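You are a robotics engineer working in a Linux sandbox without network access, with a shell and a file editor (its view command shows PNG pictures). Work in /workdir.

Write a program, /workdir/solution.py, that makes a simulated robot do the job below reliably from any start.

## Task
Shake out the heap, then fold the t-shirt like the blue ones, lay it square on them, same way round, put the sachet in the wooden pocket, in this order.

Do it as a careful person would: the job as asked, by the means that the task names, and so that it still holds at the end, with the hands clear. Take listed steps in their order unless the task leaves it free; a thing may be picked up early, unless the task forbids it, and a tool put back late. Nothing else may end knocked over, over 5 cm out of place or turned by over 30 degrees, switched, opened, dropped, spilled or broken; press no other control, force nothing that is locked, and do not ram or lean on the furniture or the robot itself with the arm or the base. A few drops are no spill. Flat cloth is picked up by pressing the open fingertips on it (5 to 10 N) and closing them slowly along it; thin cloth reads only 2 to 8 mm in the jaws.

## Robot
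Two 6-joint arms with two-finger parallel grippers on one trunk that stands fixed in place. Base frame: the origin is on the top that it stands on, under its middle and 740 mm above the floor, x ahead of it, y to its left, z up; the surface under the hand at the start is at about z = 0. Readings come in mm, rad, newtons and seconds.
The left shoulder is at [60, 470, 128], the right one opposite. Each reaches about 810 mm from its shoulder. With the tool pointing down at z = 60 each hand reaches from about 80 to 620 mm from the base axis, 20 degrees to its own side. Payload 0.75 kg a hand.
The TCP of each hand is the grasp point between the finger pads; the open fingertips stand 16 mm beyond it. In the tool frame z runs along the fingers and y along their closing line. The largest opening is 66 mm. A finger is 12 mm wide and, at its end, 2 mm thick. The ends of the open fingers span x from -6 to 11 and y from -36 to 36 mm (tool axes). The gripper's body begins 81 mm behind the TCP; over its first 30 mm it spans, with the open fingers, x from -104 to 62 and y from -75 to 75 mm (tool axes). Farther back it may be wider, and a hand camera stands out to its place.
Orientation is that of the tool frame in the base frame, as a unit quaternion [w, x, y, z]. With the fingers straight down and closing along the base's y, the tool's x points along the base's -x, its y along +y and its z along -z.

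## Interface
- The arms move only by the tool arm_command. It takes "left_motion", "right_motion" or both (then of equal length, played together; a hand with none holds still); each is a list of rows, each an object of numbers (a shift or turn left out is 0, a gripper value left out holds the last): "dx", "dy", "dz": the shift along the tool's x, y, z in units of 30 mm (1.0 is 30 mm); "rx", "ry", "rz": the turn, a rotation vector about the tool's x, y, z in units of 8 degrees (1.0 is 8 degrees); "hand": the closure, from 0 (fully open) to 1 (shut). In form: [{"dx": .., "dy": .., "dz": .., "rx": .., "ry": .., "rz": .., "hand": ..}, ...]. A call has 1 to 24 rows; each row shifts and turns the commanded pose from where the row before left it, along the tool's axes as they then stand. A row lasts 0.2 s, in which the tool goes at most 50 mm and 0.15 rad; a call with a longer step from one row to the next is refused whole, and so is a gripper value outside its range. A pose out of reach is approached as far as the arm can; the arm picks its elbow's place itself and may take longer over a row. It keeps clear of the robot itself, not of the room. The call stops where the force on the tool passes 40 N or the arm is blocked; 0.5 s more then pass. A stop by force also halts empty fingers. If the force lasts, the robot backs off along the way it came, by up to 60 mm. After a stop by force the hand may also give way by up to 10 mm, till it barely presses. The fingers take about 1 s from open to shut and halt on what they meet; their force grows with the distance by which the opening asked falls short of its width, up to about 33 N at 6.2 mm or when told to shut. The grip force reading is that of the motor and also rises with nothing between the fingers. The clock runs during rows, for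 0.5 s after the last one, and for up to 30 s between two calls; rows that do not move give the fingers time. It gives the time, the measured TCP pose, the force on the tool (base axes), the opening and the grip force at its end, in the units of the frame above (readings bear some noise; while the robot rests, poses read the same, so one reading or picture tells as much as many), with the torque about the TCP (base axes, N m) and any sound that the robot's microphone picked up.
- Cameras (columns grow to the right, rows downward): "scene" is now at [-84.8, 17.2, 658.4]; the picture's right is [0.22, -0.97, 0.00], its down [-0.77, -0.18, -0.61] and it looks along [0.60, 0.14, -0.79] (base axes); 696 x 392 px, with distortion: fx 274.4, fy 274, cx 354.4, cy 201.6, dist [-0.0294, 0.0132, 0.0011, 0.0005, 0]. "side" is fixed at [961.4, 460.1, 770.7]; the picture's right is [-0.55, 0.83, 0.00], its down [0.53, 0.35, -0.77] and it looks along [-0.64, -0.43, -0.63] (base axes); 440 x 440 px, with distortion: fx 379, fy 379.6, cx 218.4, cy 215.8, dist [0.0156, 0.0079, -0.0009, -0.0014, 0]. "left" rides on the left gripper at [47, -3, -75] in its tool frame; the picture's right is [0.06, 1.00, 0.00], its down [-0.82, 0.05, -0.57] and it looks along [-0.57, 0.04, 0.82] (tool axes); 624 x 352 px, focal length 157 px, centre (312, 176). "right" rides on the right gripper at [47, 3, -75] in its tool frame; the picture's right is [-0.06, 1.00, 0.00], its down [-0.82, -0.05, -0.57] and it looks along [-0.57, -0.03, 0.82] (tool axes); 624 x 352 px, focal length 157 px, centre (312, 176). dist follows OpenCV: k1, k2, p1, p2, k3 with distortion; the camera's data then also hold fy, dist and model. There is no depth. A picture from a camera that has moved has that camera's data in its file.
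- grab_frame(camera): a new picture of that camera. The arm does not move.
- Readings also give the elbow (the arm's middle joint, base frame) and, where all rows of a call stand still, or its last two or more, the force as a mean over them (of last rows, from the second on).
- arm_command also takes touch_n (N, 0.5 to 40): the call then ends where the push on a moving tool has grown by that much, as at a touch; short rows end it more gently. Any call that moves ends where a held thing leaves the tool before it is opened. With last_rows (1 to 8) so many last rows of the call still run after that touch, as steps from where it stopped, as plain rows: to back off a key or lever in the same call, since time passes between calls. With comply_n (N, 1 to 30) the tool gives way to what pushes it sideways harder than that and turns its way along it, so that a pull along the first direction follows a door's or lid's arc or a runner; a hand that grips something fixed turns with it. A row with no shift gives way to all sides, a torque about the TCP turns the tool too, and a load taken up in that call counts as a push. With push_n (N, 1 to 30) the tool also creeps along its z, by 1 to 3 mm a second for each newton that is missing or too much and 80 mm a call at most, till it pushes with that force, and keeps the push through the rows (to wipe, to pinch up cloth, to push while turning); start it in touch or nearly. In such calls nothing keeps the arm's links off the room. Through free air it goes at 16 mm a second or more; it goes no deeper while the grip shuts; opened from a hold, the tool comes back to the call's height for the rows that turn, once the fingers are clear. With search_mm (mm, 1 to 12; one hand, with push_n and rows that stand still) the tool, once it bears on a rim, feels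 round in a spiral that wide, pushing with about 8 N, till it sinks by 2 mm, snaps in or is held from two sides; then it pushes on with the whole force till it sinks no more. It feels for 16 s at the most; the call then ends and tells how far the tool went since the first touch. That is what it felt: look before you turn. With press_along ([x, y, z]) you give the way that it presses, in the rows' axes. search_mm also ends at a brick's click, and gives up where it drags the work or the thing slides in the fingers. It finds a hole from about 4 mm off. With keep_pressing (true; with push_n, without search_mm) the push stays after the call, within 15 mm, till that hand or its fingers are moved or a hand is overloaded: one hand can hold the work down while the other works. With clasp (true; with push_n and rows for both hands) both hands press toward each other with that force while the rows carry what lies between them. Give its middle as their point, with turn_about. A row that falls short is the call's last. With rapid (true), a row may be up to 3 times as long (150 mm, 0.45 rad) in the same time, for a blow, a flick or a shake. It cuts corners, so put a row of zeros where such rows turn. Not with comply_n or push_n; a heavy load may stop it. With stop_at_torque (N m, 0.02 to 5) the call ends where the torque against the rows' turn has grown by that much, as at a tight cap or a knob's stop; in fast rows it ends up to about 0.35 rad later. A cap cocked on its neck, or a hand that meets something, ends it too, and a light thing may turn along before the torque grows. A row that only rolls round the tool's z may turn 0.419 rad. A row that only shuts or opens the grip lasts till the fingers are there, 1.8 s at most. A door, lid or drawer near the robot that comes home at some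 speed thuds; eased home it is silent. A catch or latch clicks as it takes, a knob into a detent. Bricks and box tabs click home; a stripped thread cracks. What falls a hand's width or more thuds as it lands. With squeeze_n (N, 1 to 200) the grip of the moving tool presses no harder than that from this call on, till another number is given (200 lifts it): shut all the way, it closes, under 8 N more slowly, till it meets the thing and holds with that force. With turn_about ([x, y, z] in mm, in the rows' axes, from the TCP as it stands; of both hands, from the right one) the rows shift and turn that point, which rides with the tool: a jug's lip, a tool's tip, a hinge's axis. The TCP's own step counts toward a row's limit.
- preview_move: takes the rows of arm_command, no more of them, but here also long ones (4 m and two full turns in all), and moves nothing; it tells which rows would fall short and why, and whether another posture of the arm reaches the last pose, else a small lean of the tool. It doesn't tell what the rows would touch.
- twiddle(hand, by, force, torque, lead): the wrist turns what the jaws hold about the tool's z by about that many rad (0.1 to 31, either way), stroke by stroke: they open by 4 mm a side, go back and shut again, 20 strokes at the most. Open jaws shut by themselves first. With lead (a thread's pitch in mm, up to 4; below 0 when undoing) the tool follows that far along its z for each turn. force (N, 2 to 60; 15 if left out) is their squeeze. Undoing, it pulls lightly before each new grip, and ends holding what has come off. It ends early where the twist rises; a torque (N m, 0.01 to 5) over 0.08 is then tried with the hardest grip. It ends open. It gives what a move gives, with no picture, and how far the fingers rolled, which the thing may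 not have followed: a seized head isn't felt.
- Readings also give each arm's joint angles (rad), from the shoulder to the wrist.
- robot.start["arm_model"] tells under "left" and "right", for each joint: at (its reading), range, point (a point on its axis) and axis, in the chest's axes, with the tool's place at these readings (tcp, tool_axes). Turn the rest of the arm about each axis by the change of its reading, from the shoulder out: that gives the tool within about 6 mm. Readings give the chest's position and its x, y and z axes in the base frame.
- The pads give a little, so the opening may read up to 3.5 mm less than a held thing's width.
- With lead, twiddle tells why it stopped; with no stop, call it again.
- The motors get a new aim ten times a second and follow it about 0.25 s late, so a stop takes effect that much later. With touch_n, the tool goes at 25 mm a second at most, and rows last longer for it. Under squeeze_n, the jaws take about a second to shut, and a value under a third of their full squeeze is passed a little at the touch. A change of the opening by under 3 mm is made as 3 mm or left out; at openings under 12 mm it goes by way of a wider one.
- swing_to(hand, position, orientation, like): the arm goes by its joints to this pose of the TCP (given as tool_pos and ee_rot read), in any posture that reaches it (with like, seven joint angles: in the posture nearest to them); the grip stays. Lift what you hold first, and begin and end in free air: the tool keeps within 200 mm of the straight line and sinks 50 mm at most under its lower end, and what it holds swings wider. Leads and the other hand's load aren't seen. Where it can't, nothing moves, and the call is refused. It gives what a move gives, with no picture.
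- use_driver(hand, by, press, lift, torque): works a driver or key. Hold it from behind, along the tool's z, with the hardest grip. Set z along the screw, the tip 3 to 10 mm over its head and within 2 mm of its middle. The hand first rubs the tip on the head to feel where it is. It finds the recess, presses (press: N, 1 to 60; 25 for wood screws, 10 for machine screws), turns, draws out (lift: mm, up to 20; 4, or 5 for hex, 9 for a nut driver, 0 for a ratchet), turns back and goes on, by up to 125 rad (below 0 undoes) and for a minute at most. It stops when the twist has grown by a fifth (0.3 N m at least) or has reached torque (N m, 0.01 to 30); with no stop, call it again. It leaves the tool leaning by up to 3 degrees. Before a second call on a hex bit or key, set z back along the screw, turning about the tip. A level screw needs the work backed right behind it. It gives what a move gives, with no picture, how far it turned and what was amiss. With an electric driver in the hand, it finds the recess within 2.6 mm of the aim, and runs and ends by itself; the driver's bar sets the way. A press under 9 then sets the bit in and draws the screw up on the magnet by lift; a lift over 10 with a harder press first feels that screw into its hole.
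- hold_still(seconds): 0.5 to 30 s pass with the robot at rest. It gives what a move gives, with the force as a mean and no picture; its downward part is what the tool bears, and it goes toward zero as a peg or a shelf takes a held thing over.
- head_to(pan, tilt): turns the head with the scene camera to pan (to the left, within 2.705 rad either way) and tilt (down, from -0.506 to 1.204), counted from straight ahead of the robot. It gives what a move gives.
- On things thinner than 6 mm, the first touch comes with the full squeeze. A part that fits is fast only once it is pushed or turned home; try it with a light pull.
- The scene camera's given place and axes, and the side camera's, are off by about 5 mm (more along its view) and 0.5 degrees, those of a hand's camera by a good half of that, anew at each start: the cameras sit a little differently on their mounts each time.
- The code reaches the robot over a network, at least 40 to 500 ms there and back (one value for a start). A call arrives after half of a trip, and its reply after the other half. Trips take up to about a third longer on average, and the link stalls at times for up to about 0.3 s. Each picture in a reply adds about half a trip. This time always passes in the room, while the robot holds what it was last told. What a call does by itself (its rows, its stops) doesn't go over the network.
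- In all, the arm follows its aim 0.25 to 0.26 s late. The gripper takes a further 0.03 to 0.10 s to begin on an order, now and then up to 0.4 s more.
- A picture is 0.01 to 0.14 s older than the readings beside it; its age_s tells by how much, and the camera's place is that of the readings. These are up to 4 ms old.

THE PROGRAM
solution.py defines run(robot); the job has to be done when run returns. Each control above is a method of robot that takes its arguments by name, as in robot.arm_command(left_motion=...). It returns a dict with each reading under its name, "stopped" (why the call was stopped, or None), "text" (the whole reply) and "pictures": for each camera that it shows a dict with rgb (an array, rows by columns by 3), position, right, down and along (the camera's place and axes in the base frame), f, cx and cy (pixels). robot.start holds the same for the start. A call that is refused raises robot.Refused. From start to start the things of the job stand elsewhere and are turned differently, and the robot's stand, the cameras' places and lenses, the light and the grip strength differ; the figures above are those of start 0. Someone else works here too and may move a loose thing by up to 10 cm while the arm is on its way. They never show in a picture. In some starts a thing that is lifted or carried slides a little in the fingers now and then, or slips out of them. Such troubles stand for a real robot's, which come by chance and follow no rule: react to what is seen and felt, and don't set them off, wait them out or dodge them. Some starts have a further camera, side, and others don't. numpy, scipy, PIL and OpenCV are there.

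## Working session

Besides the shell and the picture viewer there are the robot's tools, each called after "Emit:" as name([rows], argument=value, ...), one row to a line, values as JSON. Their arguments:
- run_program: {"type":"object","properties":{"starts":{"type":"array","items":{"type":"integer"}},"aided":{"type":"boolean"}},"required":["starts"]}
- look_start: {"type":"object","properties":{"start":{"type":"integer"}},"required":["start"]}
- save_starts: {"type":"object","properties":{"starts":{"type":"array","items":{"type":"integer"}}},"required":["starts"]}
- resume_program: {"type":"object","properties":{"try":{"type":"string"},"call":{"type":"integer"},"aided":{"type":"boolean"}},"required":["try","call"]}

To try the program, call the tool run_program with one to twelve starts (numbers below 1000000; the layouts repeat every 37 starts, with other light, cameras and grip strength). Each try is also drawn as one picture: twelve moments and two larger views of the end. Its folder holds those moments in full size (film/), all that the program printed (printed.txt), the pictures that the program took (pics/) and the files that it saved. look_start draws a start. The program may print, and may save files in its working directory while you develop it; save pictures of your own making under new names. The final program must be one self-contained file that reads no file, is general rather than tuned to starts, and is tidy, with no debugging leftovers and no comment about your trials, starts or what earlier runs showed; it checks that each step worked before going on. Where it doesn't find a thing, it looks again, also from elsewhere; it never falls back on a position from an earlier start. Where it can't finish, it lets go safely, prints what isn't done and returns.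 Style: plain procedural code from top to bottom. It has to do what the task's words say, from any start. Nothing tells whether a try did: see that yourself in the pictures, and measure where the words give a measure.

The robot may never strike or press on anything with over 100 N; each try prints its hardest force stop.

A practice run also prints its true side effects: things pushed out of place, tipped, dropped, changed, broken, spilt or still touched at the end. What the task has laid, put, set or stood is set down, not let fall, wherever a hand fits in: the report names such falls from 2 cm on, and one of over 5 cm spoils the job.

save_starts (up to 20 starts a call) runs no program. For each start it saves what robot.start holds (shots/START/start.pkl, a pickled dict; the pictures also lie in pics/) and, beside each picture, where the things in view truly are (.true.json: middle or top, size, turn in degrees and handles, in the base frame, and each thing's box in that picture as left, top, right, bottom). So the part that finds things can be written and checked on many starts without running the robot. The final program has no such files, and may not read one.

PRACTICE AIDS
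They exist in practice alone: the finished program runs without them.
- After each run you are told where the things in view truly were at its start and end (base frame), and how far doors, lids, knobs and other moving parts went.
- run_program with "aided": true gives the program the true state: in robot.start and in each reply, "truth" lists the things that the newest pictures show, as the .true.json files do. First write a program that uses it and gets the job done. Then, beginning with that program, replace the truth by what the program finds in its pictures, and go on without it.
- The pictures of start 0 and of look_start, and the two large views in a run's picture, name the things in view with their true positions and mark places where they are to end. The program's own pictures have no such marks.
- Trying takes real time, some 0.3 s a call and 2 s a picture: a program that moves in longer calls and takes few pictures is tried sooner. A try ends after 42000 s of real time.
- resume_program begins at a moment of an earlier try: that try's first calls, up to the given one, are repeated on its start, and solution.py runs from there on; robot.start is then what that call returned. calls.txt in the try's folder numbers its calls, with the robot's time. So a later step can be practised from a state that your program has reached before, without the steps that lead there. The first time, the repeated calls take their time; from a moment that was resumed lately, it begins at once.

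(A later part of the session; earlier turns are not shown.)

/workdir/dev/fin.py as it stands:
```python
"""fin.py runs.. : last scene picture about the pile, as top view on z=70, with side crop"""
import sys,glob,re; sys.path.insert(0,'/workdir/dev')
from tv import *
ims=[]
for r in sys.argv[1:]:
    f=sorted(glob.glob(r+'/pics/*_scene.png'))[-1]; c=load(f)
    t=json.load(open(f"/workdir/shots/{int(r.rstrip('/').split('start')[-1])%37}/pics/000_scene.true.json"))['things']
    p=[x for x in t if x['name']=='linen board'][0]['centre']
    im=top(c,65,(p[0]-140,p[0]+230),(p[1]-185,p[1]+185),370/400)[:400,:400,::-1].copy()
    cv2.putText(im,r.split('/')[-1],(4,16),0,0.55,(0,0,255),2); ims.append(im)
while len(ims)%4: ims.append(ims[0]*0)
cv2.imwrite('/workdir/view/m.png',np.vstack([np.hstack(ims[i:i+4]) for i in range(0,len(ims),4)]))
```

View /workdir/view/m.png

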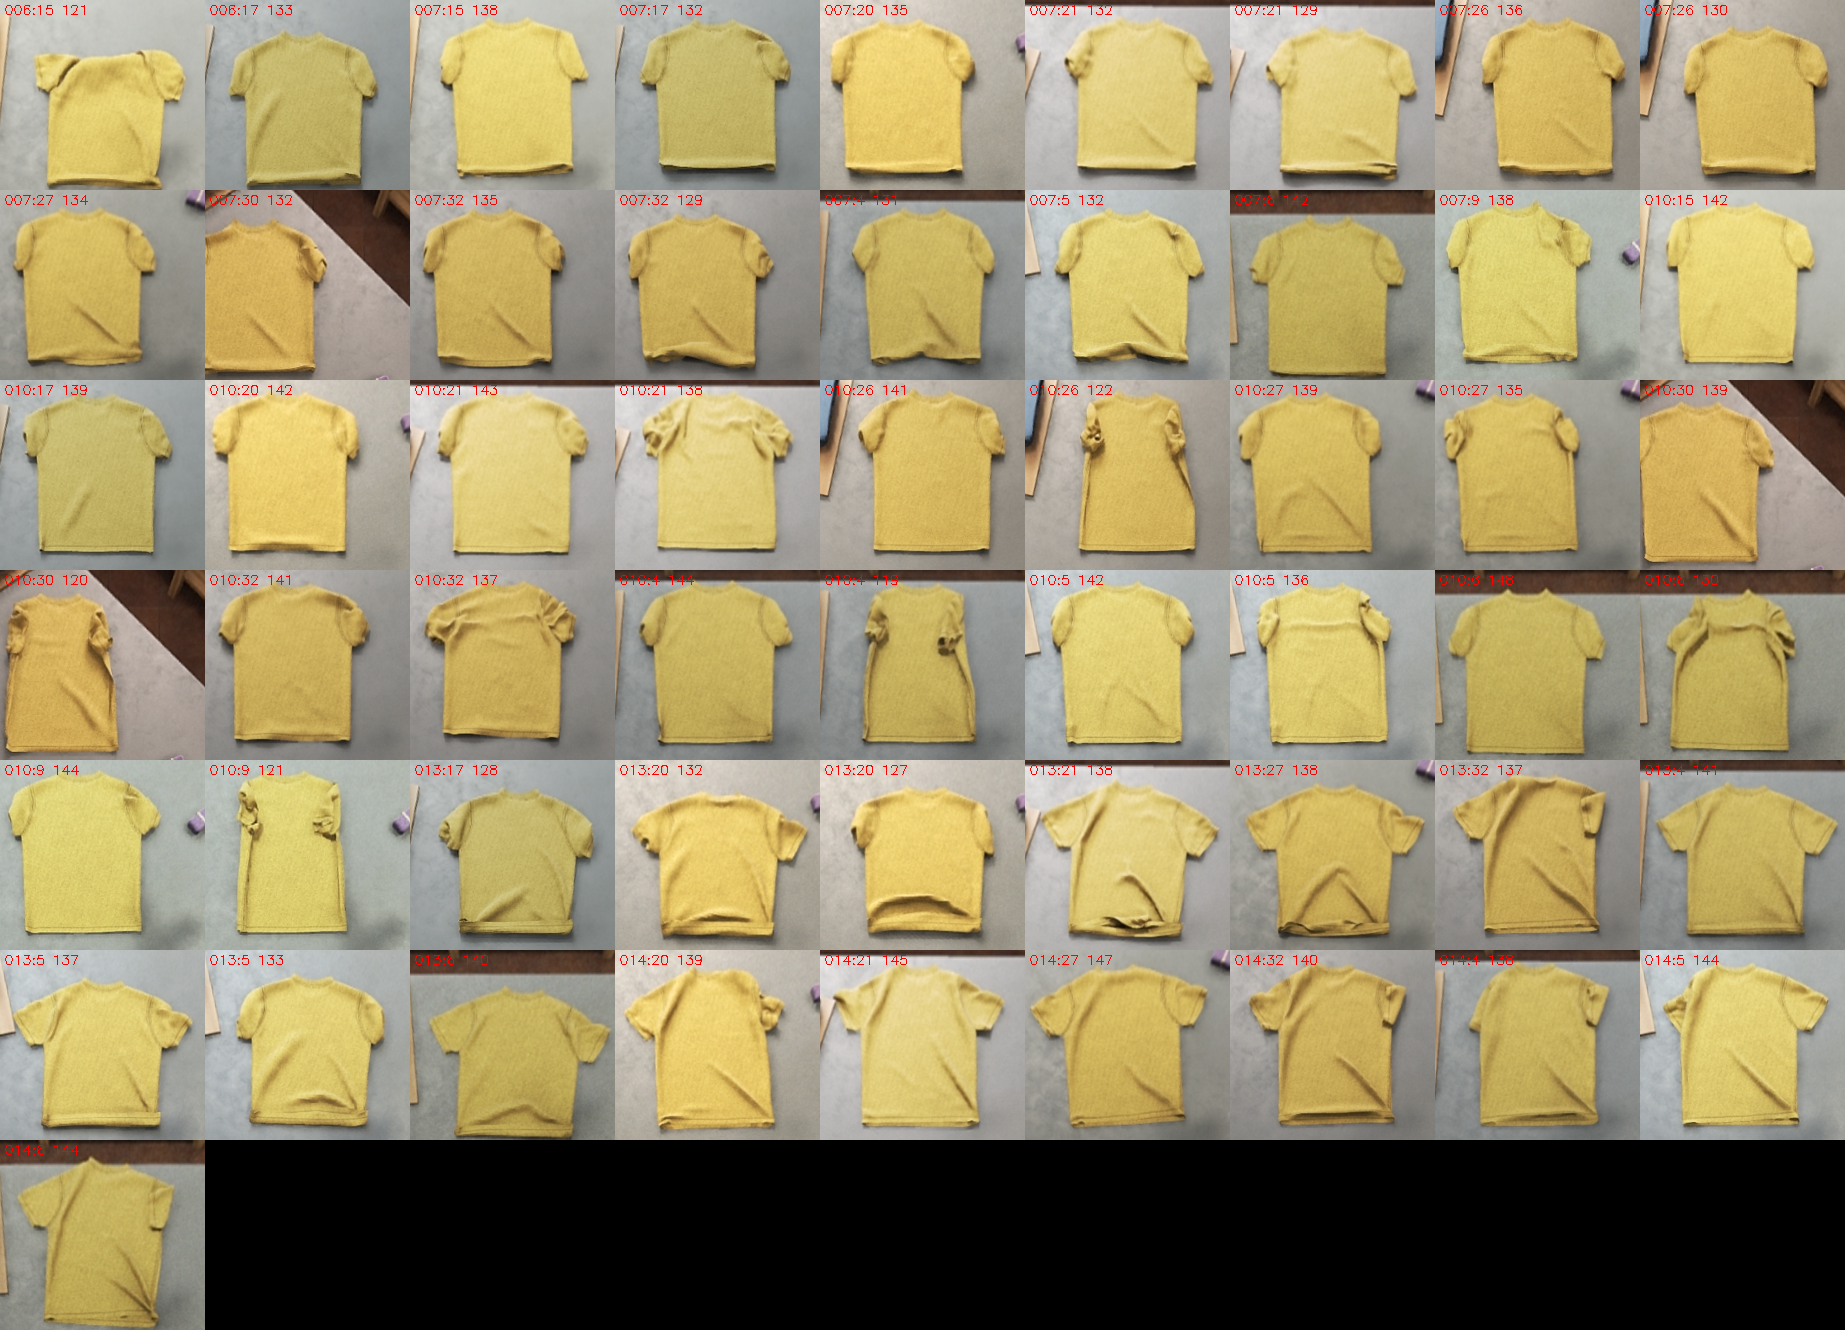

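```bash
cd /workdir && for r in 010_start15 013_start4; do echo "#### $r"; awk '/^def (lay_from_hem|lay_out|spread|spread_heap|shake|hang_and_lay|lay_flat)\(/{p=1;print;next} /^def /{p=0} p' runs/$r/solution.py; grep -n "^def " runs/$r/solution.py | tr '\n' ' ' | cut -c1-1500; echo; done
```

```text
#### 010_start15
def shake(times,drop=80):
    paths={}
    for h in HANDS:
        p,R=S['cmd'][h]; low=p-A(0,0,drop); paths[h]=[(low,R,1.),(low,R,1.),(p,R,1.),(p,R,1.)]*times
    return paths
def spread_heap(cam,shirt):
    a,b=far_ends(cam,shirt); out=unit(a-b); ends={'left':a,'right':b}
    T={h:ends[h]-SIDE[h]*out*12 for h in HANDS}
    G={h:dict(out=out,bite=18,gap=18,follow=0,R=reach(h,[lift(T[h],0),lift(T[h],110)],radial(h,T[h]),24)) for h in HANDS}
    hover(T,G,70)
    for h in HANDS:
        c=hand_view(h,5); deep=-signed_distance(c['yellow']|~c['seen'])
        P=GRID[(deep>=10)&c['yellow']&c['seen']&(np.linalg.norm(GRID-T[h],axis=-1)<55)]
        if len(P): T[h]=P[(P@out*SIDE[h]-0.35*np.linalg.norm(P-T[h],axis=1)).argmax()]
    if not press_shut(T,G): return False
    x0,yc=S['place']; half=185
    side=lambda h,x:A(x,np.interp(x,[170,420],[np.clip(yc,-35,35),yc])+SIDE[h]*half)
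    if not go(**{h:[raised(h,90),aloft(h,(side(h,230)+T[h])/2,290,40),aloft(h,side(h,170),450,55)] for h in HANDS}): return False
    while half<220:
        pull=S['r']['right_force'][1]-S['r']['left_force'][1]; log('   half',half,'pull',round(pull,1))
        if pull>7: break
        half+=18
        if not go(**{h:aloft(h,side(h,170),450,55) for h in HANDS}): return False
    half-=4
    if not play(shake(2)): return False
    if not go(**{h:[aloft(h,side(h,100),365,45),aloft(h,side(h,260),240,35),aloft(h,side(h,x0+385),20,20)] for h in HANDS}): return False
    let_go(HANDS,34); return True
def lay_from_hem(shirt,a,b):
    t=unit(b-a); u=perp(t); ends=dict(zip(HANDS,sorted([(a,-t),(b,t)],key=lambda e:-e[0][1]))); across=V.get('s2','across')=='across'
    if across: G={h:hold(h,p+14*u,o,V.get('b2',20),side=-u,inset=14,follow=0.45) for h,(p,o) in ends.items()}
    else: G={h:hold(h,p-14*o,-u,V.get('b2',20),tilt=15,side=o,inset=14) for h,(p,o) in ends.items()}
    if not pinch(shirt,G): return False
    x0,yc=S['place']; half=np.linalg.norm(aim('left')[0]-aim('right')[0])/2+V.get('tense',0); log('   half',half)
    side=lambda h,x:A(x,yc+SIDE[h]*half)+S['bias'][h]*[1,0]
    if not go(**{h:[raised(h,70),aloft(h,side(h,320),330,50),aloft(h,side(h,450),535,72)] for h in HANDS}): return False
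    if not play(shake(V.get('n2',1))): return False
    show('shaken'); snap('side')
    end={h:reach(h,[lift(side(h,x0+14),0)],0,0) if across else reach(h,[lift(side(h,x0+14),0)],-90*SIDE[h],15) for h in HANDS}
    if not go(**{h:[aloft(h,side(h,590),440,65),aloft(h,side(h,400),290,45),way(h,side(h,x0+90),70,end[h]),at(side(h,x0+14),5,end[h],None,30)] for h in HANDS}): return False
    show('laid'); let_go(HANDS,22,{h:(A(0,SIDE[h]*V.get('sw2',14)) if across else A(-V.get('sw2',14),0)) for h in HANDS}); return True
5:def log(*a): 7:def A(*a): return np.array(a,float) 8:def unit(v): v=np.asarray(v,float); return v/max(np.linalg.norm(v),1e-9) 9:def rot(q): return Rot.from_quat([q[1],q[2],q[3],q[0]]).as_matrix() 10:def quat(R): q=Rot.from_matrix(R).as_quat(); return [float(q[3]),float(q[0]),float(q[1]),float(q[2])] 11:def rv(R): return Rot.from_matrix(R).as_rotvec() 12:def ex(v): return Rot.from_rotvec(v).as_matrix() 13:def pose(h): r=S['r']; return np.array(r[h+'_tool_pos'],float), rot(r[h+'_ee_rot']) 14:def shoulder(h): return A(60,470 if h=='left' else -470,128) 15:def frame(z,y): 17:def ori(yaw,tilt=0.): 21:def radial(h,p): d=np.asarray(p)[:2]-shoulder(h)[:2]; return np.degrees(np.arctan2(d[1],d[0])) 22:def ik(h,p,R): 33:def ok(h,p,R): 36:def begin(robot): 39:def truth(name='yellow t-shirt'): 42:def show(tag,hands=HANDS): 48:def play(paths,**opt): 68:def seg(a,b,n): 71:def route(ways,step=45.,turn=0.14): 85:def go(step=45.,turn=0.14,opt={},**ways): 87:def grip(g,hands,n=1,**opt): 92:def snap(*cams): 98:def head(pan,tilt): S['r']=S['robot'].head_to(pan=pan,tilt=tilt) 99:def project(cam,P): 104:def rays(cam,uv): 108:def onplane(cam,uv,z=0.): 110:def top(cam,z=0.,x=(-100,700),y=(-550,550),mm=2.): 115:def tcp(tip,R): return np.asarray(tip,float)-16*R[:,2] 116:def tip(h): p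,R=pose(h); return p+16*R[:,2] 117:def at(xy,z,R,g=None,pace=None): return (tcp(A(xy[0],xy[1],z),R),R,g,pace) 119:def layout(): 128:def perp(v): return A(-v[1],v[0]) 129:def heading(v): return float(np.degrees(np.arctan2(

#### 013_start4
def shake(times,drop=80):
    paths={}
    for h in HANDS:
        p,R=S['cmd'][h]; low=p-A(0,0,drop); paths[h]=[(low,R,1.),(low,R,1.),(p,R,1.),(p,R,1.)]*times
    return paths
def spread_heap(cam,shirt):
    x1,yc=choose_place(cam,[(0,235),(40,215),(90,165),(200,165),(325,165)],165,range(135,200,5))
    a,b=far_ends(cam,shirt); out=unit(a-b); ends={'left':a,'right':b}
    T={h:ends[h]-SIDE[h]*out*12 for h in HANDS}
    G={h:dict(out=out,bite=18,gap=18,follow=0,R=reach(h,[lift(T[h],0),lift(T[h],110)],radial(h,T[h]),24)) for h in HANDS}
    hover(T,G,70)
    for h in HANDS:
        c=hand_view(h,5); deep=-signed_distance(c['yellow']|~c['seen'])
        P=GRID[(deep>=10)&c['yellow']&c['seen']&(np.linalg.norm(GRID-T[h],axis=-1)<55)]
        if len(P): T[h]=P[(P@out*SIDE[h]-0.35*np.linalg.norm(P-T[h],axis=1)).argmax()]
    if not press_shut(T,G): return False
    half=185; side=lambda h,x:A(x,yc+SIDE[h]*half)
    if not go(**{h:[raised(h,90),aloft(h,(side(h,380)+T[h])/2,290,40),aloft(h,side(h,380),450,55)] for h in HANDS}): return False
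    while half<220:
        pull=S['r']['right_force'][1]-S['r']['left_force'][1]; log('   half',half,'pull',round(pull,1))
        if pull>7: break
        half+=18
        if not go(**{h:aloft(h,side(h,380),450,55) for h in HANDS}): return False
    half-=4
    if not play(shake(2)): return False
    if not go(**{h:[aloft(h,side(h,x1+390),375,55),aloft(h,side(h,x1+240),240,40),aloft(h,side(h,x1),20,20)] for h in HANDS}): return False
    let_go(HANDS,34); return True
def lay_from_hem(cam,shirt,a,b):
    x0,yc=choose_place(cam,[(0,160),(120,160),(245,195),(290,215),(330,230),(385,135),(425,55),(420,0)],125,range(95,160,5))
    t=unit(b-a); u=perp(t); ends=dict(zip(HANDS,sorted([(a,-t),(b,t)],key=lambda e:-e[0][1]))); across=V.get('s2','across')=='across'
    if across: G={h:hold(h,p+14*u,o,V.get('b2',18),side=-u,inset=14,follow=0.45) for h,(p,o) in ends.items()}
    else: G={h:hold(h,p-14*o,-u,V.get('b2',18),tilt=15,side=o,inset=14) for h,(p,o) in ends.items()}
    if not pinch(shirt,G): return False
    half=np.linalg.norm(aim('left')[0]-aim('right')[0])/2+V.get('tense',2); log('   half',half)
    side=lambda h,x:A(x,yc+SIDE[h]*half)+S['bias'][h]*[1,0]
    if not go(**{h:[raised(h,70),aloft(h,side(h,np.clip(a[0],320,460)),330,50),aloft(h,side(h,460),535,72)] for h in HANDS}): return False
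    if V.get('n2',1) and not play(shake(V.get('n2',1))): return False
    show('shaken'); snap('side')
    end={h:reach(h,[lift(side(h,x0+14),0)],0,0) if across else reach(h,[lift(side(h,x0+14),0)],-90*SIDE[h],15) for h in HANDS}
    if not go(**{h:[aloft(h,side(h,590),440,65),aloft(h,side(h,400),290,45),way(h,side(h,x0+90),70,end[h]),at(side(h,x0+14),5,end[h],None,30)] for h in HANDS}): return False
    show('laid'); let_go(HANDS,22,{h:(A(0,SIDE[h]*14) if across else A(-14,0)) for h in HANDS}); return True
5:def log(*a): 7:def A(*a): return np.array(a,float) 8:def unit(v): v=np.asarray(v,float); return v/max(np.linalg.norm(v),1e-9) 9:def rot(q): return Rot.from_quat([q[1],q[2],q[3],q[0]]).as_matrix() 10:def quat(R): q=Rot.from_matrix(R).as_quat(); return [float(q[3]),float(q[0]),float(q[1]),float(q[2])] 11:def rv(R): return Rot.from_matrix(R).as_rotvec() 12:def ex(v): return Rot.from_rotvec(v).as_matrix() 13:def pose(h): r=S['r']; return np.array(r[h+'_tool_pos'],float), rot(r[h+'_ee_rot']) 14:def shoulder(h): return A(60,470 if h=='left' else -470,128) 15:def frame(z,y): 17:def ori(yaw,tilt=0.): 21:def radial(h,p): d=np.asarray(p)[:2]-shoulder(h)[:2]; return np.degrees(np.arctan2(d[1],d[0])) 22:def ik(h,p,R): 33:def ok(h,p,R): 36:def begin(robot): 39:def truth(name='yellow t-shirt'): 42:def show(tag,hands=HANDS): 48:def play(paths,**opt): 68:def turn_between(h,a,b): 73:def seg(h,a,b,n): 76:def route(ways,step=45.,turn=0.14): 90:def go(step=45.,turn=0.14,opt={},**ways): 92:def grip(g,hands,n=1,**opt): 97:def snap(*cams): 103:def head(pan,tilt): S['r']=S['robot'].head_to(pan=pan,tilt=tilt) 104:def project(cam,P): 109:def rays(cam,uv): 113:def onplane(cam,uv,z=0.): 115:def top(cam,z=0.,x=(-100,700),y=(-550,550),mm=2.): 120:def tcp(tip,R): return np.asarray(tip,float)-16*R[:,2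] 121:def tip(h): p,R=pose(h); return p+16*R[:,2] 122:def at(xy,z,R,g=None,pace=None): return (tcp(A(xy[0],xy[1],z),R),R,g,pace) 124:def layout(): 133:def perp(v): return A(-v[1],v[0]) 134:def heading(v): ret
```

```bash
cd /workdir && python3 dev/fin.py runs/018_start{46,18,26,28,34,36,54,57,64,3,13,25}; cat dev/seq.py; ls runs/018_start46/pics | tr '\n' ' '
```

```text
"""seq.py runs..: packet before the lift + last side pictures"""
import sys; sys.path.insert(0,'/workdir/dev')
from sheet import *
fs=[]
for r in sys.argv[1:]:
    sd=sorted(glob.glob(r+'/pics/*_side.png'))[1:]
    if not sd: print('no side',r); continue
    fs+=[None]+[sd[i] for i in eval(os.environ.get('I','(-6,-5,-4,-3,-2,-1)')) if -i<=len(sd)]
sheet(fs)
000_left.json 000_left.png 000_right.json 000_right.png 000_scene.json 000_scene.png 000_side.json 000_side.png 003_scene.json 003_scene.png 004_scene.json 004_scene.png 005_scene.json 005_scene.png 007_left.json 007_left.png 008_right.json 008_right.png 022_scene.json 022_scene.png 024_left.json 024_left.png 025_right.json 025_right.png 037_scene.json 037_scene.png 039_left.json 039_left.png 040_right.json 040_right.png 053_scene.json 053_scene.png 055_left.json 055_left.png 056_right.json 056_right.png 071_scene.json 071_scene.png 073_left.json 073_left.png 074_right.json 074_right.png 082_scene.json 082_scene.png 083_scene.json 083_scene.png 084_scene.json 084_scene.png 086_left.json 086_left.png 091_scene.json 091_scene.png 093_scene.json 093_scene.png 094_scene.json 094_scene.png 095_scene.json 095_scene.png 097_left.json 097_left.png 098_right.json 098_right.png 104_side.json 104_side.png 105_left.json 105_left.png 106_right.json 106_right.png 108_side.json 108_side.png 109_left.json 109_left.png 110_right.json 110_right.png 112_side.json 112_side.png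 113_scene.json 113_scene.png 115_side.json 115_side.png 116_scene.json 116_scene.png 120_side.json 120_side.png 121_scene.json 121_scene.png 123_side.json 123_side.png 124_left.json 124_left.png 125_right.json 125_right.png 127_scene.json 127_scene.png 128_side.json 128_side.png 129_scene.json 129_scene.png 131_left.json 131_left.png 137_scene.json 137_scene.png 139_left.json 139_left.png 143_scene.json 143_scene.png 145_scene.json 145_scene.png 147_scene.json 147_scene.png 149_scene.json 149_scene.png 150_scene.json 150_scene.png 151_scene.json 151_scene.png 153_right.json 153_right.png 163_scene.json 163_scene.png 164_scene.json 164_scene.png 166_left.json 166_left.png 173_left.json 173_left.png 179_scene.json 179_scene.png 180_scene.json 180_scene.png 
```

View /workdir/view/m.png

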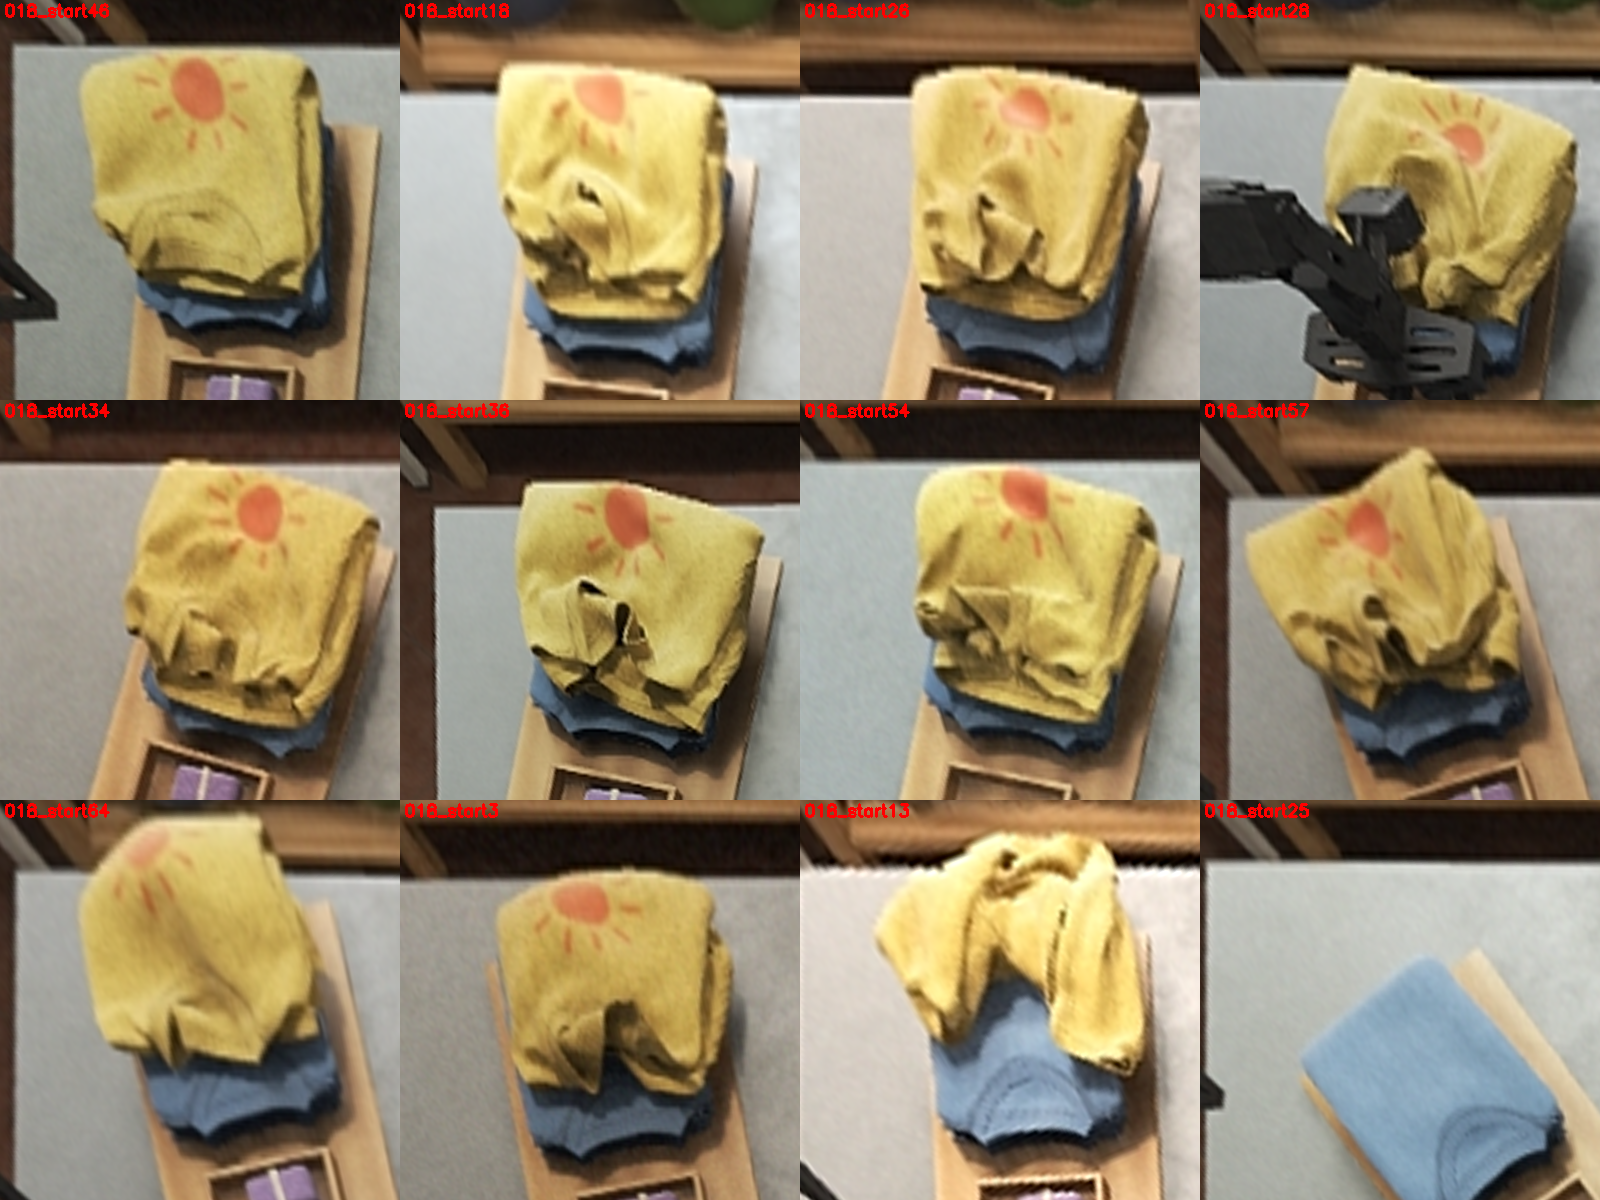

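```bash
cd /workdir && H=300 python3 dev/seq.py runs/018_start{46,18,26,34,54}; for s in 46 18 26 34 54 64 3; do echo == $s; awk '/packet/{p=1} p' runs/018_start$s/log.txt | grep -vE "truth|^ +\[|unreach" | awk '/corner/{p=1} /on pile/{print;exit} p' | cut -c1-170; done
```

```text
== 46
   corner left [np.float64(-6.0), np.float64(-8.0), np.float64(-10.0), np.float64(-11.0)]
   corner left [np.float64(3.0), np.float64(7.0), None]
   corner right [np.float64(-5.0), np.float64(-3.0), np.float64(-2.0), np.float64(-3.0)]
   corner right [np.float64(6.0), np.float64(9.0), np.float64(12.0)]
   lag {'left': array([3.2, 0.7, 5.9]), 'right': array([ 0.6, -0.5,  9.1])} F {'left': np.float64(1.8), 'right': np.float64(2.2)}
[down] t=155.2
    l tip=[497.7  61.1  16.8] err=[ 6.7 -2.4 19.2] F=[3.8, -0.5, 18.2] w=48.0 g=0.2
    r tip=[505.6 -90.2   8.7] err=[ 2.4  1.3 13.1] F=[-2.7, -3.1, 13.6] w=47.8 g=0.0
[pinch] t=157.3
    l tip=[485.4  41.7  11.3] err=[ 9.9  2.  18.3] F=[-4.0, 6.6, 9.9] w=6.2 g=12.4
    r tip=[493.5 -71.    1. ] err=[ 7.3 -2.  10.2] F=[7.4, 0.5, 11.2] w=5.3 g=21.3
   beyond left 19.0 w 5.3
   beyond right 7.0 w 4.8
   scene error [-5.5 -1.8]
   hang 160 collar 62 span 65 pile [290.1 203.5  10.4]
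   lag {'left': array([ 2., -0., -7.]), 'right': array([ 0., -1.,  5.])}
   lag {'left': array([ 3., -0., -4.]), 'right': array([  3.,   2., -21.])}
   lag {'left': array([ 2.,  0., -2.]), 'right': array([ -0.,   1., -17.])}
   lag {'left': array([ 2., -2.,  4.]), 'right': array([ -1.,   0., -11.])}
   lag {'left': array([ 4., -2.,  5.]), 'right': array([  1.,  -1., -11.])}
[set] t=173.5
    l tip=[231.7 258.1  65.6] err=[ 3.6 -1.7  4.8] F=[0.5, -0.4, 3.3] w=5.3 g=21.3
    r tip=[255.1 130.   62. ] err=[  0.6  -1.  -11.1] F=[2.3, 9.3, 0.6] w=4.6 g=20.8
== 178.6 on pile: near far left left right right [-19.   8.  -3.  19.  -2.  -6.]
== 18
   corner left [np.float64(9.0), np.float64(7.0), np.float64(5.0), np.float64(3.0)]
   corner left [np.float64(2.0), np.float64(4.0), np.float64(8.0)]
   corner right [np.float64(3.0), np.float64(4.0), np.float64(4.0), np.float64(6.0)]
   corner right [np.float64(4.0), np.float64(6.0), np.float64(7.0)]
   lag {'left': array([4. , 1.9, 7.3]), 'right': array([ 0.3, -1.4,  5.4])} F {'left': np.float64(2.4), 'right': np.float64(1.5)}
[down] t=172.5
    l tip=[508.5  27.9  10.4] err=[ 4.9  0.7 14.7] F=[-0.9, 4.3, 15.2] w=48.8 g=0.1
    r tip=[ 505.4 -148.5    6.7] err=[1.4 0.4 8.2] F=[2.0, -1.0, 5.8] w=46.9 g=0.0
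[down] t=174.3
    r tip=[ 505.3 -148.     7. ] err=[ 1.3  0.8 16.1] F=[-6.1, -6.5, 15.4] w=48.2 g=0.0
[pinch] t=176.7
    l tip=[492.8   6.9   2.3] err=[ 6.3  2.7 11.3] F=[2.2, 0.2, 5.5] w=2.6 g=33.0
    r tip=[ 4.977e+02 -1.275e+02 -1.000e-01] err=[ 9.  -1.9 13.8] F=[6.0, -1.4, 13.5] w=6.6 g=32.6
   SCOOP AGAIN ['left']
   corner left [np.float64(-6.0), np.float64(-4.0), np.float64(-2.0), np.float64(-2.0)]
   corner left [np.float64(-1.0), np.float64(9.0), np.float64(14.0)]
   lag {'left': array([2.5, 3. , 5.6])} F {'left': np.float64(1.5)}
[down] t=189.1
    l tip=[516.9  18.2   9.1] err=[ 5.   1.7 13.8] F=[-1.4, 5.7, 15.5] w=53.1 g=0.1
[pinch] t=191.5
    l tip=[497.6  -5.    2.7] err=[ 5.   4.4 10.2] F=[-4.8, 7.2, 4.1] w=2.3 g=33.3
   SCOOP AGAIN ['left']
   corner left [np.float64(-23.0), np.float64(-9.0), np.float64(-8.0), np.float64(-10.0)]
   corner left [np.float64(-19.0), np.float64(-11.0), np.float64(-2.0)]
   lag {'left': array([3.5, 2.2, 7.4])} F {'left': np.float64(2.0)}
[down] t=203.5
    l tip=[497.6  12.3  14.9] err=[ 5.8  1.7 14.4] F=[-4.0, 7.0, 15.0] w=62.0 g=0.0
[pinch] t=205.8
    l tip=[479.4 -13.3   2.9] err=[ 8.   3.6 12.1] F=[-0.2, 4.0, 7.0] w=3.6 g=33.0
   beyond left 17.0 w 3.3
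   beyond right 13.0 w 6.3
   scene error [ 3.  -7.5]
   hang 146 collar 71 span 65 pile [335.9 195.3  -8.4]
   lag {'left': array([3., 0., 0.]), 'right': array([ 0., -2.,  8.])}
   lag {'left': array([ 3.,  2., -8.]), 'right': array([ -0.,  -3., -22.])}
   lag {'left': array([ 3.,  2., -4.]), 'right': array([ -1.,  -1., -11.])}
   lag {'left': array([ 3.,  2., -1.]), 'right': array([-1., -1.,  4.])}
   lag {'left': array([3., 2., 5.]), 'right': array([0., 1., 9.])}
[set] t=228.3
    l tip=[308.6 265.2  70. ] err=[3.  2.1 5.2] F=[1.4, -0.5, 1.6] w=3.3 g=33.6
    r tip=[290.4 138.3  68.9] err=[0.3 0.7 8.5] F=[0.6, 1.2, 2.4] w=5.9 g=32.9
== 239.2 on pile: near far left left right right [-10.   2. -24.   1.  17.  13.]
== 26
   corner left [np.float64(-8.0), np.float64(-7.0), np.float64(-6.0), np.float64(-8.0)]
   corner left [np.float64(-6.0), np.float64(-3.0), np.float64(-1.0)]
   corner right [np.float64(-15.0), np.float64(-14.0), np.float64(-13.0), np.float64(-11.0)]
   corner right [np.float64(-1.0), np.float64(1.0), None]
   lag {'left': array([2.6, 0.4, 9.4]), 'right': array([ 3.2, -1.3,  7.1])} F {'left': np.float64(2.1), 'right': np.float64(2.4)}
[down] t=135.8
    l tip=[499.3  21.7  13.3] err=[ 3.7 -1.2 18.2] F=[-4.6, 6.0, 13.7] w=48.7 g=0.1
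    r tip=[ 510.8 -128.7   15.9] err=[ 5.1 -0.8 19.2] F=[-0.3, -3.5, 18.2] w=48.4 g=0.0
[pinch] t=137.8
    l tip=[487.7   1.5   7.9] err=[ 7.3  2.9 17.6] F=[-5.2, 7.6, 9.1] w=6.4 g=20.8
    r tip=[ 500.9 -109.1   11.2] err=[12.5 -3.3 19.2] F=[9.5, -0.2, 15.5] w=4.6 g=25.4
   beyond left 21.0 w 6.1
   beyond right 23.0 w 4.1
   scene error [-4.5 -6.8]
   hang 163 collar 71 span 62 pile [311.3 201.8  -4.8]
   lag {'left': array([ 4., -0., -6.]), 'right': array([ 2., -3.,  0.])}
   lag {'left': array([ 4.,  3., -6.]), 'right': array([ 3., -2., -9.])}
   lag {'left': array([1., 0., 1.]), 'right': array([ 2., -0., -9.])}
   lag {'left': array([ 1., -2.,  2.]), 'right': array([ 4., -2.,  4.])}
   lag {'left': array([ 2., -2.,  7.]), 'right': array([6., 0., 9.])}
[set] t=152.3
    l tip=[271.9 267.9  68.8] err=[ 2.5 -1.7  6.5] F=[1.0, -0.3, 3.7] w=6.1 g=19.6
    r tip=[261.7 145.7  69.5] err=[5.8 0.3 8.6] F=[2.1, 2.5, 2.5] w=4.1 g=25.6
== 156.5 on pile: near far left left right right [-13.  -0. -17.   3.  16.  17.]
== 34
   corner left [np.float64(-3.0), np.float64(-2.0), np.float64(-2.0), np.float64(-2.0)]
   corner left [np.float64(-13.0), np.float64(-9.0), np.float64(-5.0)]
   corner right [np.float64(-13.0), np.float64(-11.0), np.float64(-12.0), np.float64(-12.0)]
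   corner right [np.float64(-11.0), np.float64(-8.0), np.float64(-5.0)]
   lag {'left': array([ 0. ,  0.7, -3.4]), 'right': array([-0.5, -2.1,  0.9])} F {'left': np.float64(1.0), 'right': np.float64(2.5)}
[down] t=143.3
    l tip=[497.1  -3.3  10.6] err=[ 1.1 -0.3  7.3] F=[-1.5, 3.5, 12.3] w=46.6 g=0.0
    r tip=[ 495.5 -160.7    8. ] err=[-1.3  0.9  7.8] F=[-5.4, -2.8, 11.9] w=45.3 g=0.0
[pinch] t=145.3
    l tip=[483.5 -24.8   9.7] err=[4.1 1.8 8.2] F=[-5.4, 7.9, 3.4] w=4.2 g=32.6
    r tip=[ 485.2 -143.2    5. ] err=[ 4.3 -4.3  6.5] F=[5.6, -0.1, 11.8] w=8.0 g=23.8
   beyond left 16.0 w 4.2
   beyond right 15.0 w 7.4
   scene error [-8.8  5.8]
   hang 158 collar 75 span 66 pile [322.4 203.   -9.7]
   lag {'left': array([ 2.,  1., -8.]), 'right': array([-1., -3.,  5.])}
   lag {'left': array([  3.,   2., -12.]), 'right': array([  1.,  -2., -12.])}
   lag {'left': array([-1.,  1., -7.]), 'right': array([  2.,  -3., -15.])}
   lag {'left': array([-1., -2., -4.]), 'right': array([ 2., -2.,  9.])}
   lag {'left': array([ 0., -1.,  1.]), 'right': array([ 1., -0., 11.])}
[set] t=159.5
    l tip=[293.6 275.2  68.6] err=[ 0.2 -1.5  1.3] F=[1.1, -3.0, 2.2] w=4.2 g=32.7
    r tip=[268.8 146.7  67.5] err=[ 0.7 -0.  10.8] F=[0.5, 3.3, 4.3] w=6.9 g=19.8
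== 164.1 on pile: near far left left right right [ 4. -4. -8. -5. 27. 21.]
== 54
   corner left [np.float64(7.0), np.float64(7.0), np.float64(6.0), np.float64(5.0)]
   corner left [np.float64(-9.0), np.float64(-3.0), np.float64(4.0)]
   corner right [np.float64(4.0), np.float64(4.0), np.float64(4.0), np.float64(5.0)]
   corner right [np.float64(-4.0), np.float64(0.0), np.float64(3.0)]
   lag {'left': array([2.8, 0. , 8.5]), 'right': array([-1.3, -2.1, -2.6])} F {'left': np.float64(1.9), 'right': np.float64(0.3)}
[down] t=155.0
    l tip=[499.1  48.4   5.2] err=[ 3.8 -0.3 12.9] F=[1.5, 1.5, 15.8] w=46.4 g=0.1
    r tip=[ 508.5 -134.5    9.2] err=[ 0.4 -0.7  5.8] F=[1.1, 1.3, 1.5] w=47.2 g=0.1
[down] t=156.1
    r tip=[ 508.8 -134.5    5.2] err=[ 0.6 -0.7 13.8] F=[-2.0, -4.2, 17.6] w=46.5 g=0.1
[pinch] t=158.3
    l tip=[482.   26.6  -1. ] err=[2.2 1.8 8.5] F=[-6.1, 7.2, 3.2] w=2.0 g=32.5
    r tip=[ 499.3 -114.4    1.6] err=[ 7.9 -3.  11.9] F=[7.9, 0.6, 12.8] w=2.6 g=33.5
   SCOOP AGAIN ['left', 'right']
   corner left [np.float64(-12.0), np.float64(-8.0), np.float64(-4.0), np.float64(-7.0)]
   corner left [np.float64(-6.0), np.float64(-2.0), np.float64(-2.0)]
   corner right [np.float64(6.0), np.float64(6.0), np.float64(6.0), np.float64(6.0)]
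   corner right [np.float64(-6.0), np.float64(-4.0), np.float64(-2.0)]
   lag {'left': array([ 2.5, -0.5,  9.1]), 'right': array([-0.8, -1.3,  0.1])} F {'left': np.float64(2.1), 'right': np.float64(1.7)}
[down] t=169.8
    l tip=[503.2  34.    4.6] err=[ 4.2 -0.8 14.2] F=[-0.4, 1.9, 15.3] w=51.4 g=0.1
    r tip=[ 506.2 -136.7    4.8] err=[ 0.5 -0.4  5.9] F=[1.6, 0.4, 2.3] w=52.1 g=0.1
[down] t=171.0
    r tip=[ 506.5 -136.4    4.2] err=[ 0.8 -0.2 17.1] F=[-6.5, -6.1, 17.1] w=51.7 g=0.2
[pinch] t=173.2
    l tip=[487.1   9.    2.2] err=[ 5.6  1.1 11.8] F=[-6.5, 9.5, 4.8] w=2.9 g=32.9
    r tip=[ 497.  -114.8    3.5] err=[10.2 -3.7 16.5] F=[5.7, -1.0, 14.6] w=2.9 g=32.9
   SCOOP AGAIN ['left', 'right']
   corner left [np.float64(-24.0), np.float64(-22.0), np.float64(-14.0), np.float64(-11.0)]
   corner left [np.float64(-12.0), np.float64(-12.0), np.float64(-12.0)]
   corner right [np.float64(13.0), np.float64(15.0), np.float64(17.0), None]
   corner right [np.float64(-4.0), np.float64(-2.0), np.float64(1.0)]
   lag {'left': array([ 2.7, -0.4,  8.8]), 'right': array([-1.4, -1.1, -2.2])} F {'left': np.float64(2.0), 'right': np.float64(0.3)}
[down] t=184.3
    l tip=[494.4  22.    9.1] err=[ 4.  -1.1 13.2] F=[1.4, 2.6, 15.4] w=58.4 g=0.1
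    r tip=[ 509.5 -144.8   11.2] err=[-0.2 -0.3  4.4] F=[1.6, 0.8, 2.5] w=59.3 g=0.1
[down] t=185.4
    r tip=[ 509.8 -145.     8.4] err=[ 0.1 -0.5 13.5] F=[-3.6, -4.7, 16.8] w=58.5 g=0.0
[pinch] t=187.6
    l tip=[ 4.745e+02 -3.900e+00 -1.000e-01] err=[2.7 1.5 9.6] F=[-6.1, 7.8, 4.5] w=2.1 g=32.8
    r tip=[ 495.1 -120.7   -1.8] err=[ 5.5 -3.   8.8] F=[6.9, 1.1, 10.6] w=0.0 g=23.4
   SCOOP AGAIN ['right']
   corner right [np.float64(1.0), np.float64(5.0), np.float64(7.0), np.float64(10.0)]
   corner right [np.float64(-13.0), np.float64(-11.0), np.float64(-9.0)]
   lag {'right': array([-1. , -0.7,  0.2])} F {'right': np.float64(1.3)}
[down] t=197.4
    r tip=[ 500.2 -138.     5.2] err=[0.5 0.3 6.2] F=[1.1, 1.3, 2.4] w=54.3 g=0.3
[down] t=198.5
    r tip=[ 500.  -137.9    3.3] err=[ 0.3  0.4 16.1] F=[-3.9, -4.2, 19.5] w=54.3 g=0.1
[pinch] t=200.7
    r tip=[ 489.4 -115.6    4.7] err=[ 9.4 -3.6 16.4] F=[4.2, -1.1, 15.0] w=5.6 g=33.2
   beyond left 11.0 w 2.0
   beyond right 16.0 w 5.2
   scene error [-1.5  6.2]
   hang 146 collar 79 span 63 pile [310.  216.   -4.1]
   lag {'left': array([ 2., -1., -4.]), 'right': array([-1., -2.,  4.])}
   lag {'left': array([ 3., -0., -5.]), 'right': array([  1.,  -1., -13.])}
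   lag {'left': array([ 1., -0., -1.]), 'right': array([ 1., -3., -6.])}
   lag {'left': array([ 0., -1.,  0.]), 'right': array([ 1., -1.,  4.])}
   lag {'left': array([ 2., -2.,  6.]), 'right': array([ 2., -1., -0.])}
[set] t=219.5
    l tip=[282.5 281.1  69.9] err=[ 1.8 -1.6  6.1] F=[1.6, -1.2, 3.3] w=2.0 g=32.9
    r tip=[273.1 155.2  60.6] err=[ 2.1 -0.8 -0.5] F=[2.0, 6.2, 7.1] w=4.7 g=33.4
== 224.9 on pile: near far left left right right [-16.   2. -15.   6.   9.  21.]
== 64
   corner left [np.float64(-2.0), np.float64(-2.0), np.float64(0.0), np.float64(-1.0)]
   corner left [np.float64(-2.0), np.float64(0.0), np.float64(4.0)]
   corner right [np.float64(-3.0), np.float64(-2.0), np.float64(-2.0), np.float64(-1.0)]
   corner right [np.float64(-6.0), np.float64(-4.0), np.float64(-3.0)]
   lag {'left': array([ 1. , -0.1,  6.8]), 'right': array([-0.3,  0.1,  1.6])} F {'left': np.float64(1.9), 'right': np.float64(2.5)}
[down] t=156.0
    l tip=[497.7  41.3  11.6] err=[ 1.6 -1.  15.1] F=[-2.4, 6.8, 16.4] w=48.4 g=0.0
    r tip=[ 484.7 -133.4    9.6] err=[0.  0.9 7.2] F=[-1.8, -4.4, 13.0] w=46.8 g=0.0
[pinch] t=158.1
    l tip=[483.   19.7   2.7] err=[ 4.5 -0.  11. ] F=[3.0, 1.2, 7.2] w=3.4 g=31.4
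    r tip=[ 474.9 -111.2    3.2] err=[ 5.1 -0.4  5.6] F=[4.8, -1.2, 10.3] w=4.2 g=31.2
   beyond left 12.0 w 3.4
   beyond right 10.0 w 4.0
   scene error [-6.2  4.8]
   hang 155 collar 69 span 75 pile [322.8 223.3  -8.7]
   lag {'left': array([-1.,  0.,  4.]), 'right': array([-0.,  1., -4.])}
   lag {'left': array([ 2.,  1., -8.]), 'right': array([  1.,   2., -21.])}
   lag {'left': array([ 1.,  1., -4.]), 'right': array([ 0., -1., -5.])}
   lag {'left': array([-1., -1., -2.]), 'right': array([ 0., -0., -1.])}
   lag {'left': array([ 0., -1.,  4.]), 'right': array([3., 0., 2.])}
[set] t=175.0
    l tip=[292.4 304.   69.8] err=[ 0.5 -1.   4. ] F=[1.7, 0.5, 1.7] w=3.1 g=31.3
    r tip=[271.8 155.6  66.5] err=[3.2 0.4 2.1] F=[2.1, 1.9, 4.0] w=4.0 g=31.0
== 179.8 on pile: near far left left right right [-37.  24.   9.   6.   5.   2.]
== 3
   corner left [np.float64(10.0), np.float64(9.0), np.float64(7.0), None]
   corner left [np.float64(-2.0), np.float64(1.0), np.float64(4.0)]
   corner right [np.float64(-11.0), np.float64(-6.0), np.float64(-3.0), np.float64(0.0)]
   corner right [np.float64(-14.0), np.float64(-8.0), np.float64(-1.0)]
   lag {'left': array([ 1.9, -0.9,  8.9]), 'right': array([ 2.6, -1.1,  4.1])} F {'left': np.float64(1.6), 'right': np.float64(1.9)}
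[down] t=143.7
    l tip=[500.5  23.3  10.1] err=[ 3.1 -3.2 15. ] F=[-4.8, 6.2, 12.6] w=48.4 g=0.1
    r tip=[ 488.3 -138.3    8.8] err=[3.4 0.3 8.9] F=[0.9, -0.9, 11.6] w=48.5 g=0.1
[pinch] t=145.7
    l tip=[485.    3.1   2.5] err=[ 4.5 -0.2 12.2] F=[-4.5, 6.1, 5.0] w=3.3 g=26.6
    r tip=[ 477.8 -117.7    3.2] err=[ 8.5 -2.1  8.1] F=[7.0, -0.3, 11.0] w=4.6 g=27.2
   beyond left 10.0 w 3.2
   beyond right 6.0 w 4.4
   scene error [  0.  -12.5]
   hang 161 collar 72 span 70 pile [317.8 196.4  -4.2]
   lag {'left': array([ 1., -0., -6.]), 'right': array([ 1., -2.,  6.])}
   lag {'left': array([ 3.,  1., -8.]), 'right': array([  2.,  -1., -17.])}
   lag {'left': array([ 1., -1., -1.]), 'right': array([  3.,   1., -23.])}
   lag {'left': array([ 1., -1., -1.]), 'right': array([ 4., -0., -2.])}
   lag {'left': array([ 1., -2.,  3.]), 'right': array([ 5., -1.,  7.])}
[set] t=161.2
    l tip=[278.  268.5  67.6] err=[ 0.5 -2.1  2.8] F=[2.4, -0.2, 1.7] w=3.1 g=27.2
    r tip=[269.8 129.5  72.6] err=[ 5.  -0.7  7.2] F=[1.1, 1.8, 2.5] w=4.3 g=26.6
== 170.1 on pile: near far left left right right [-23.   2. -19. -24.  23.  42.]
```

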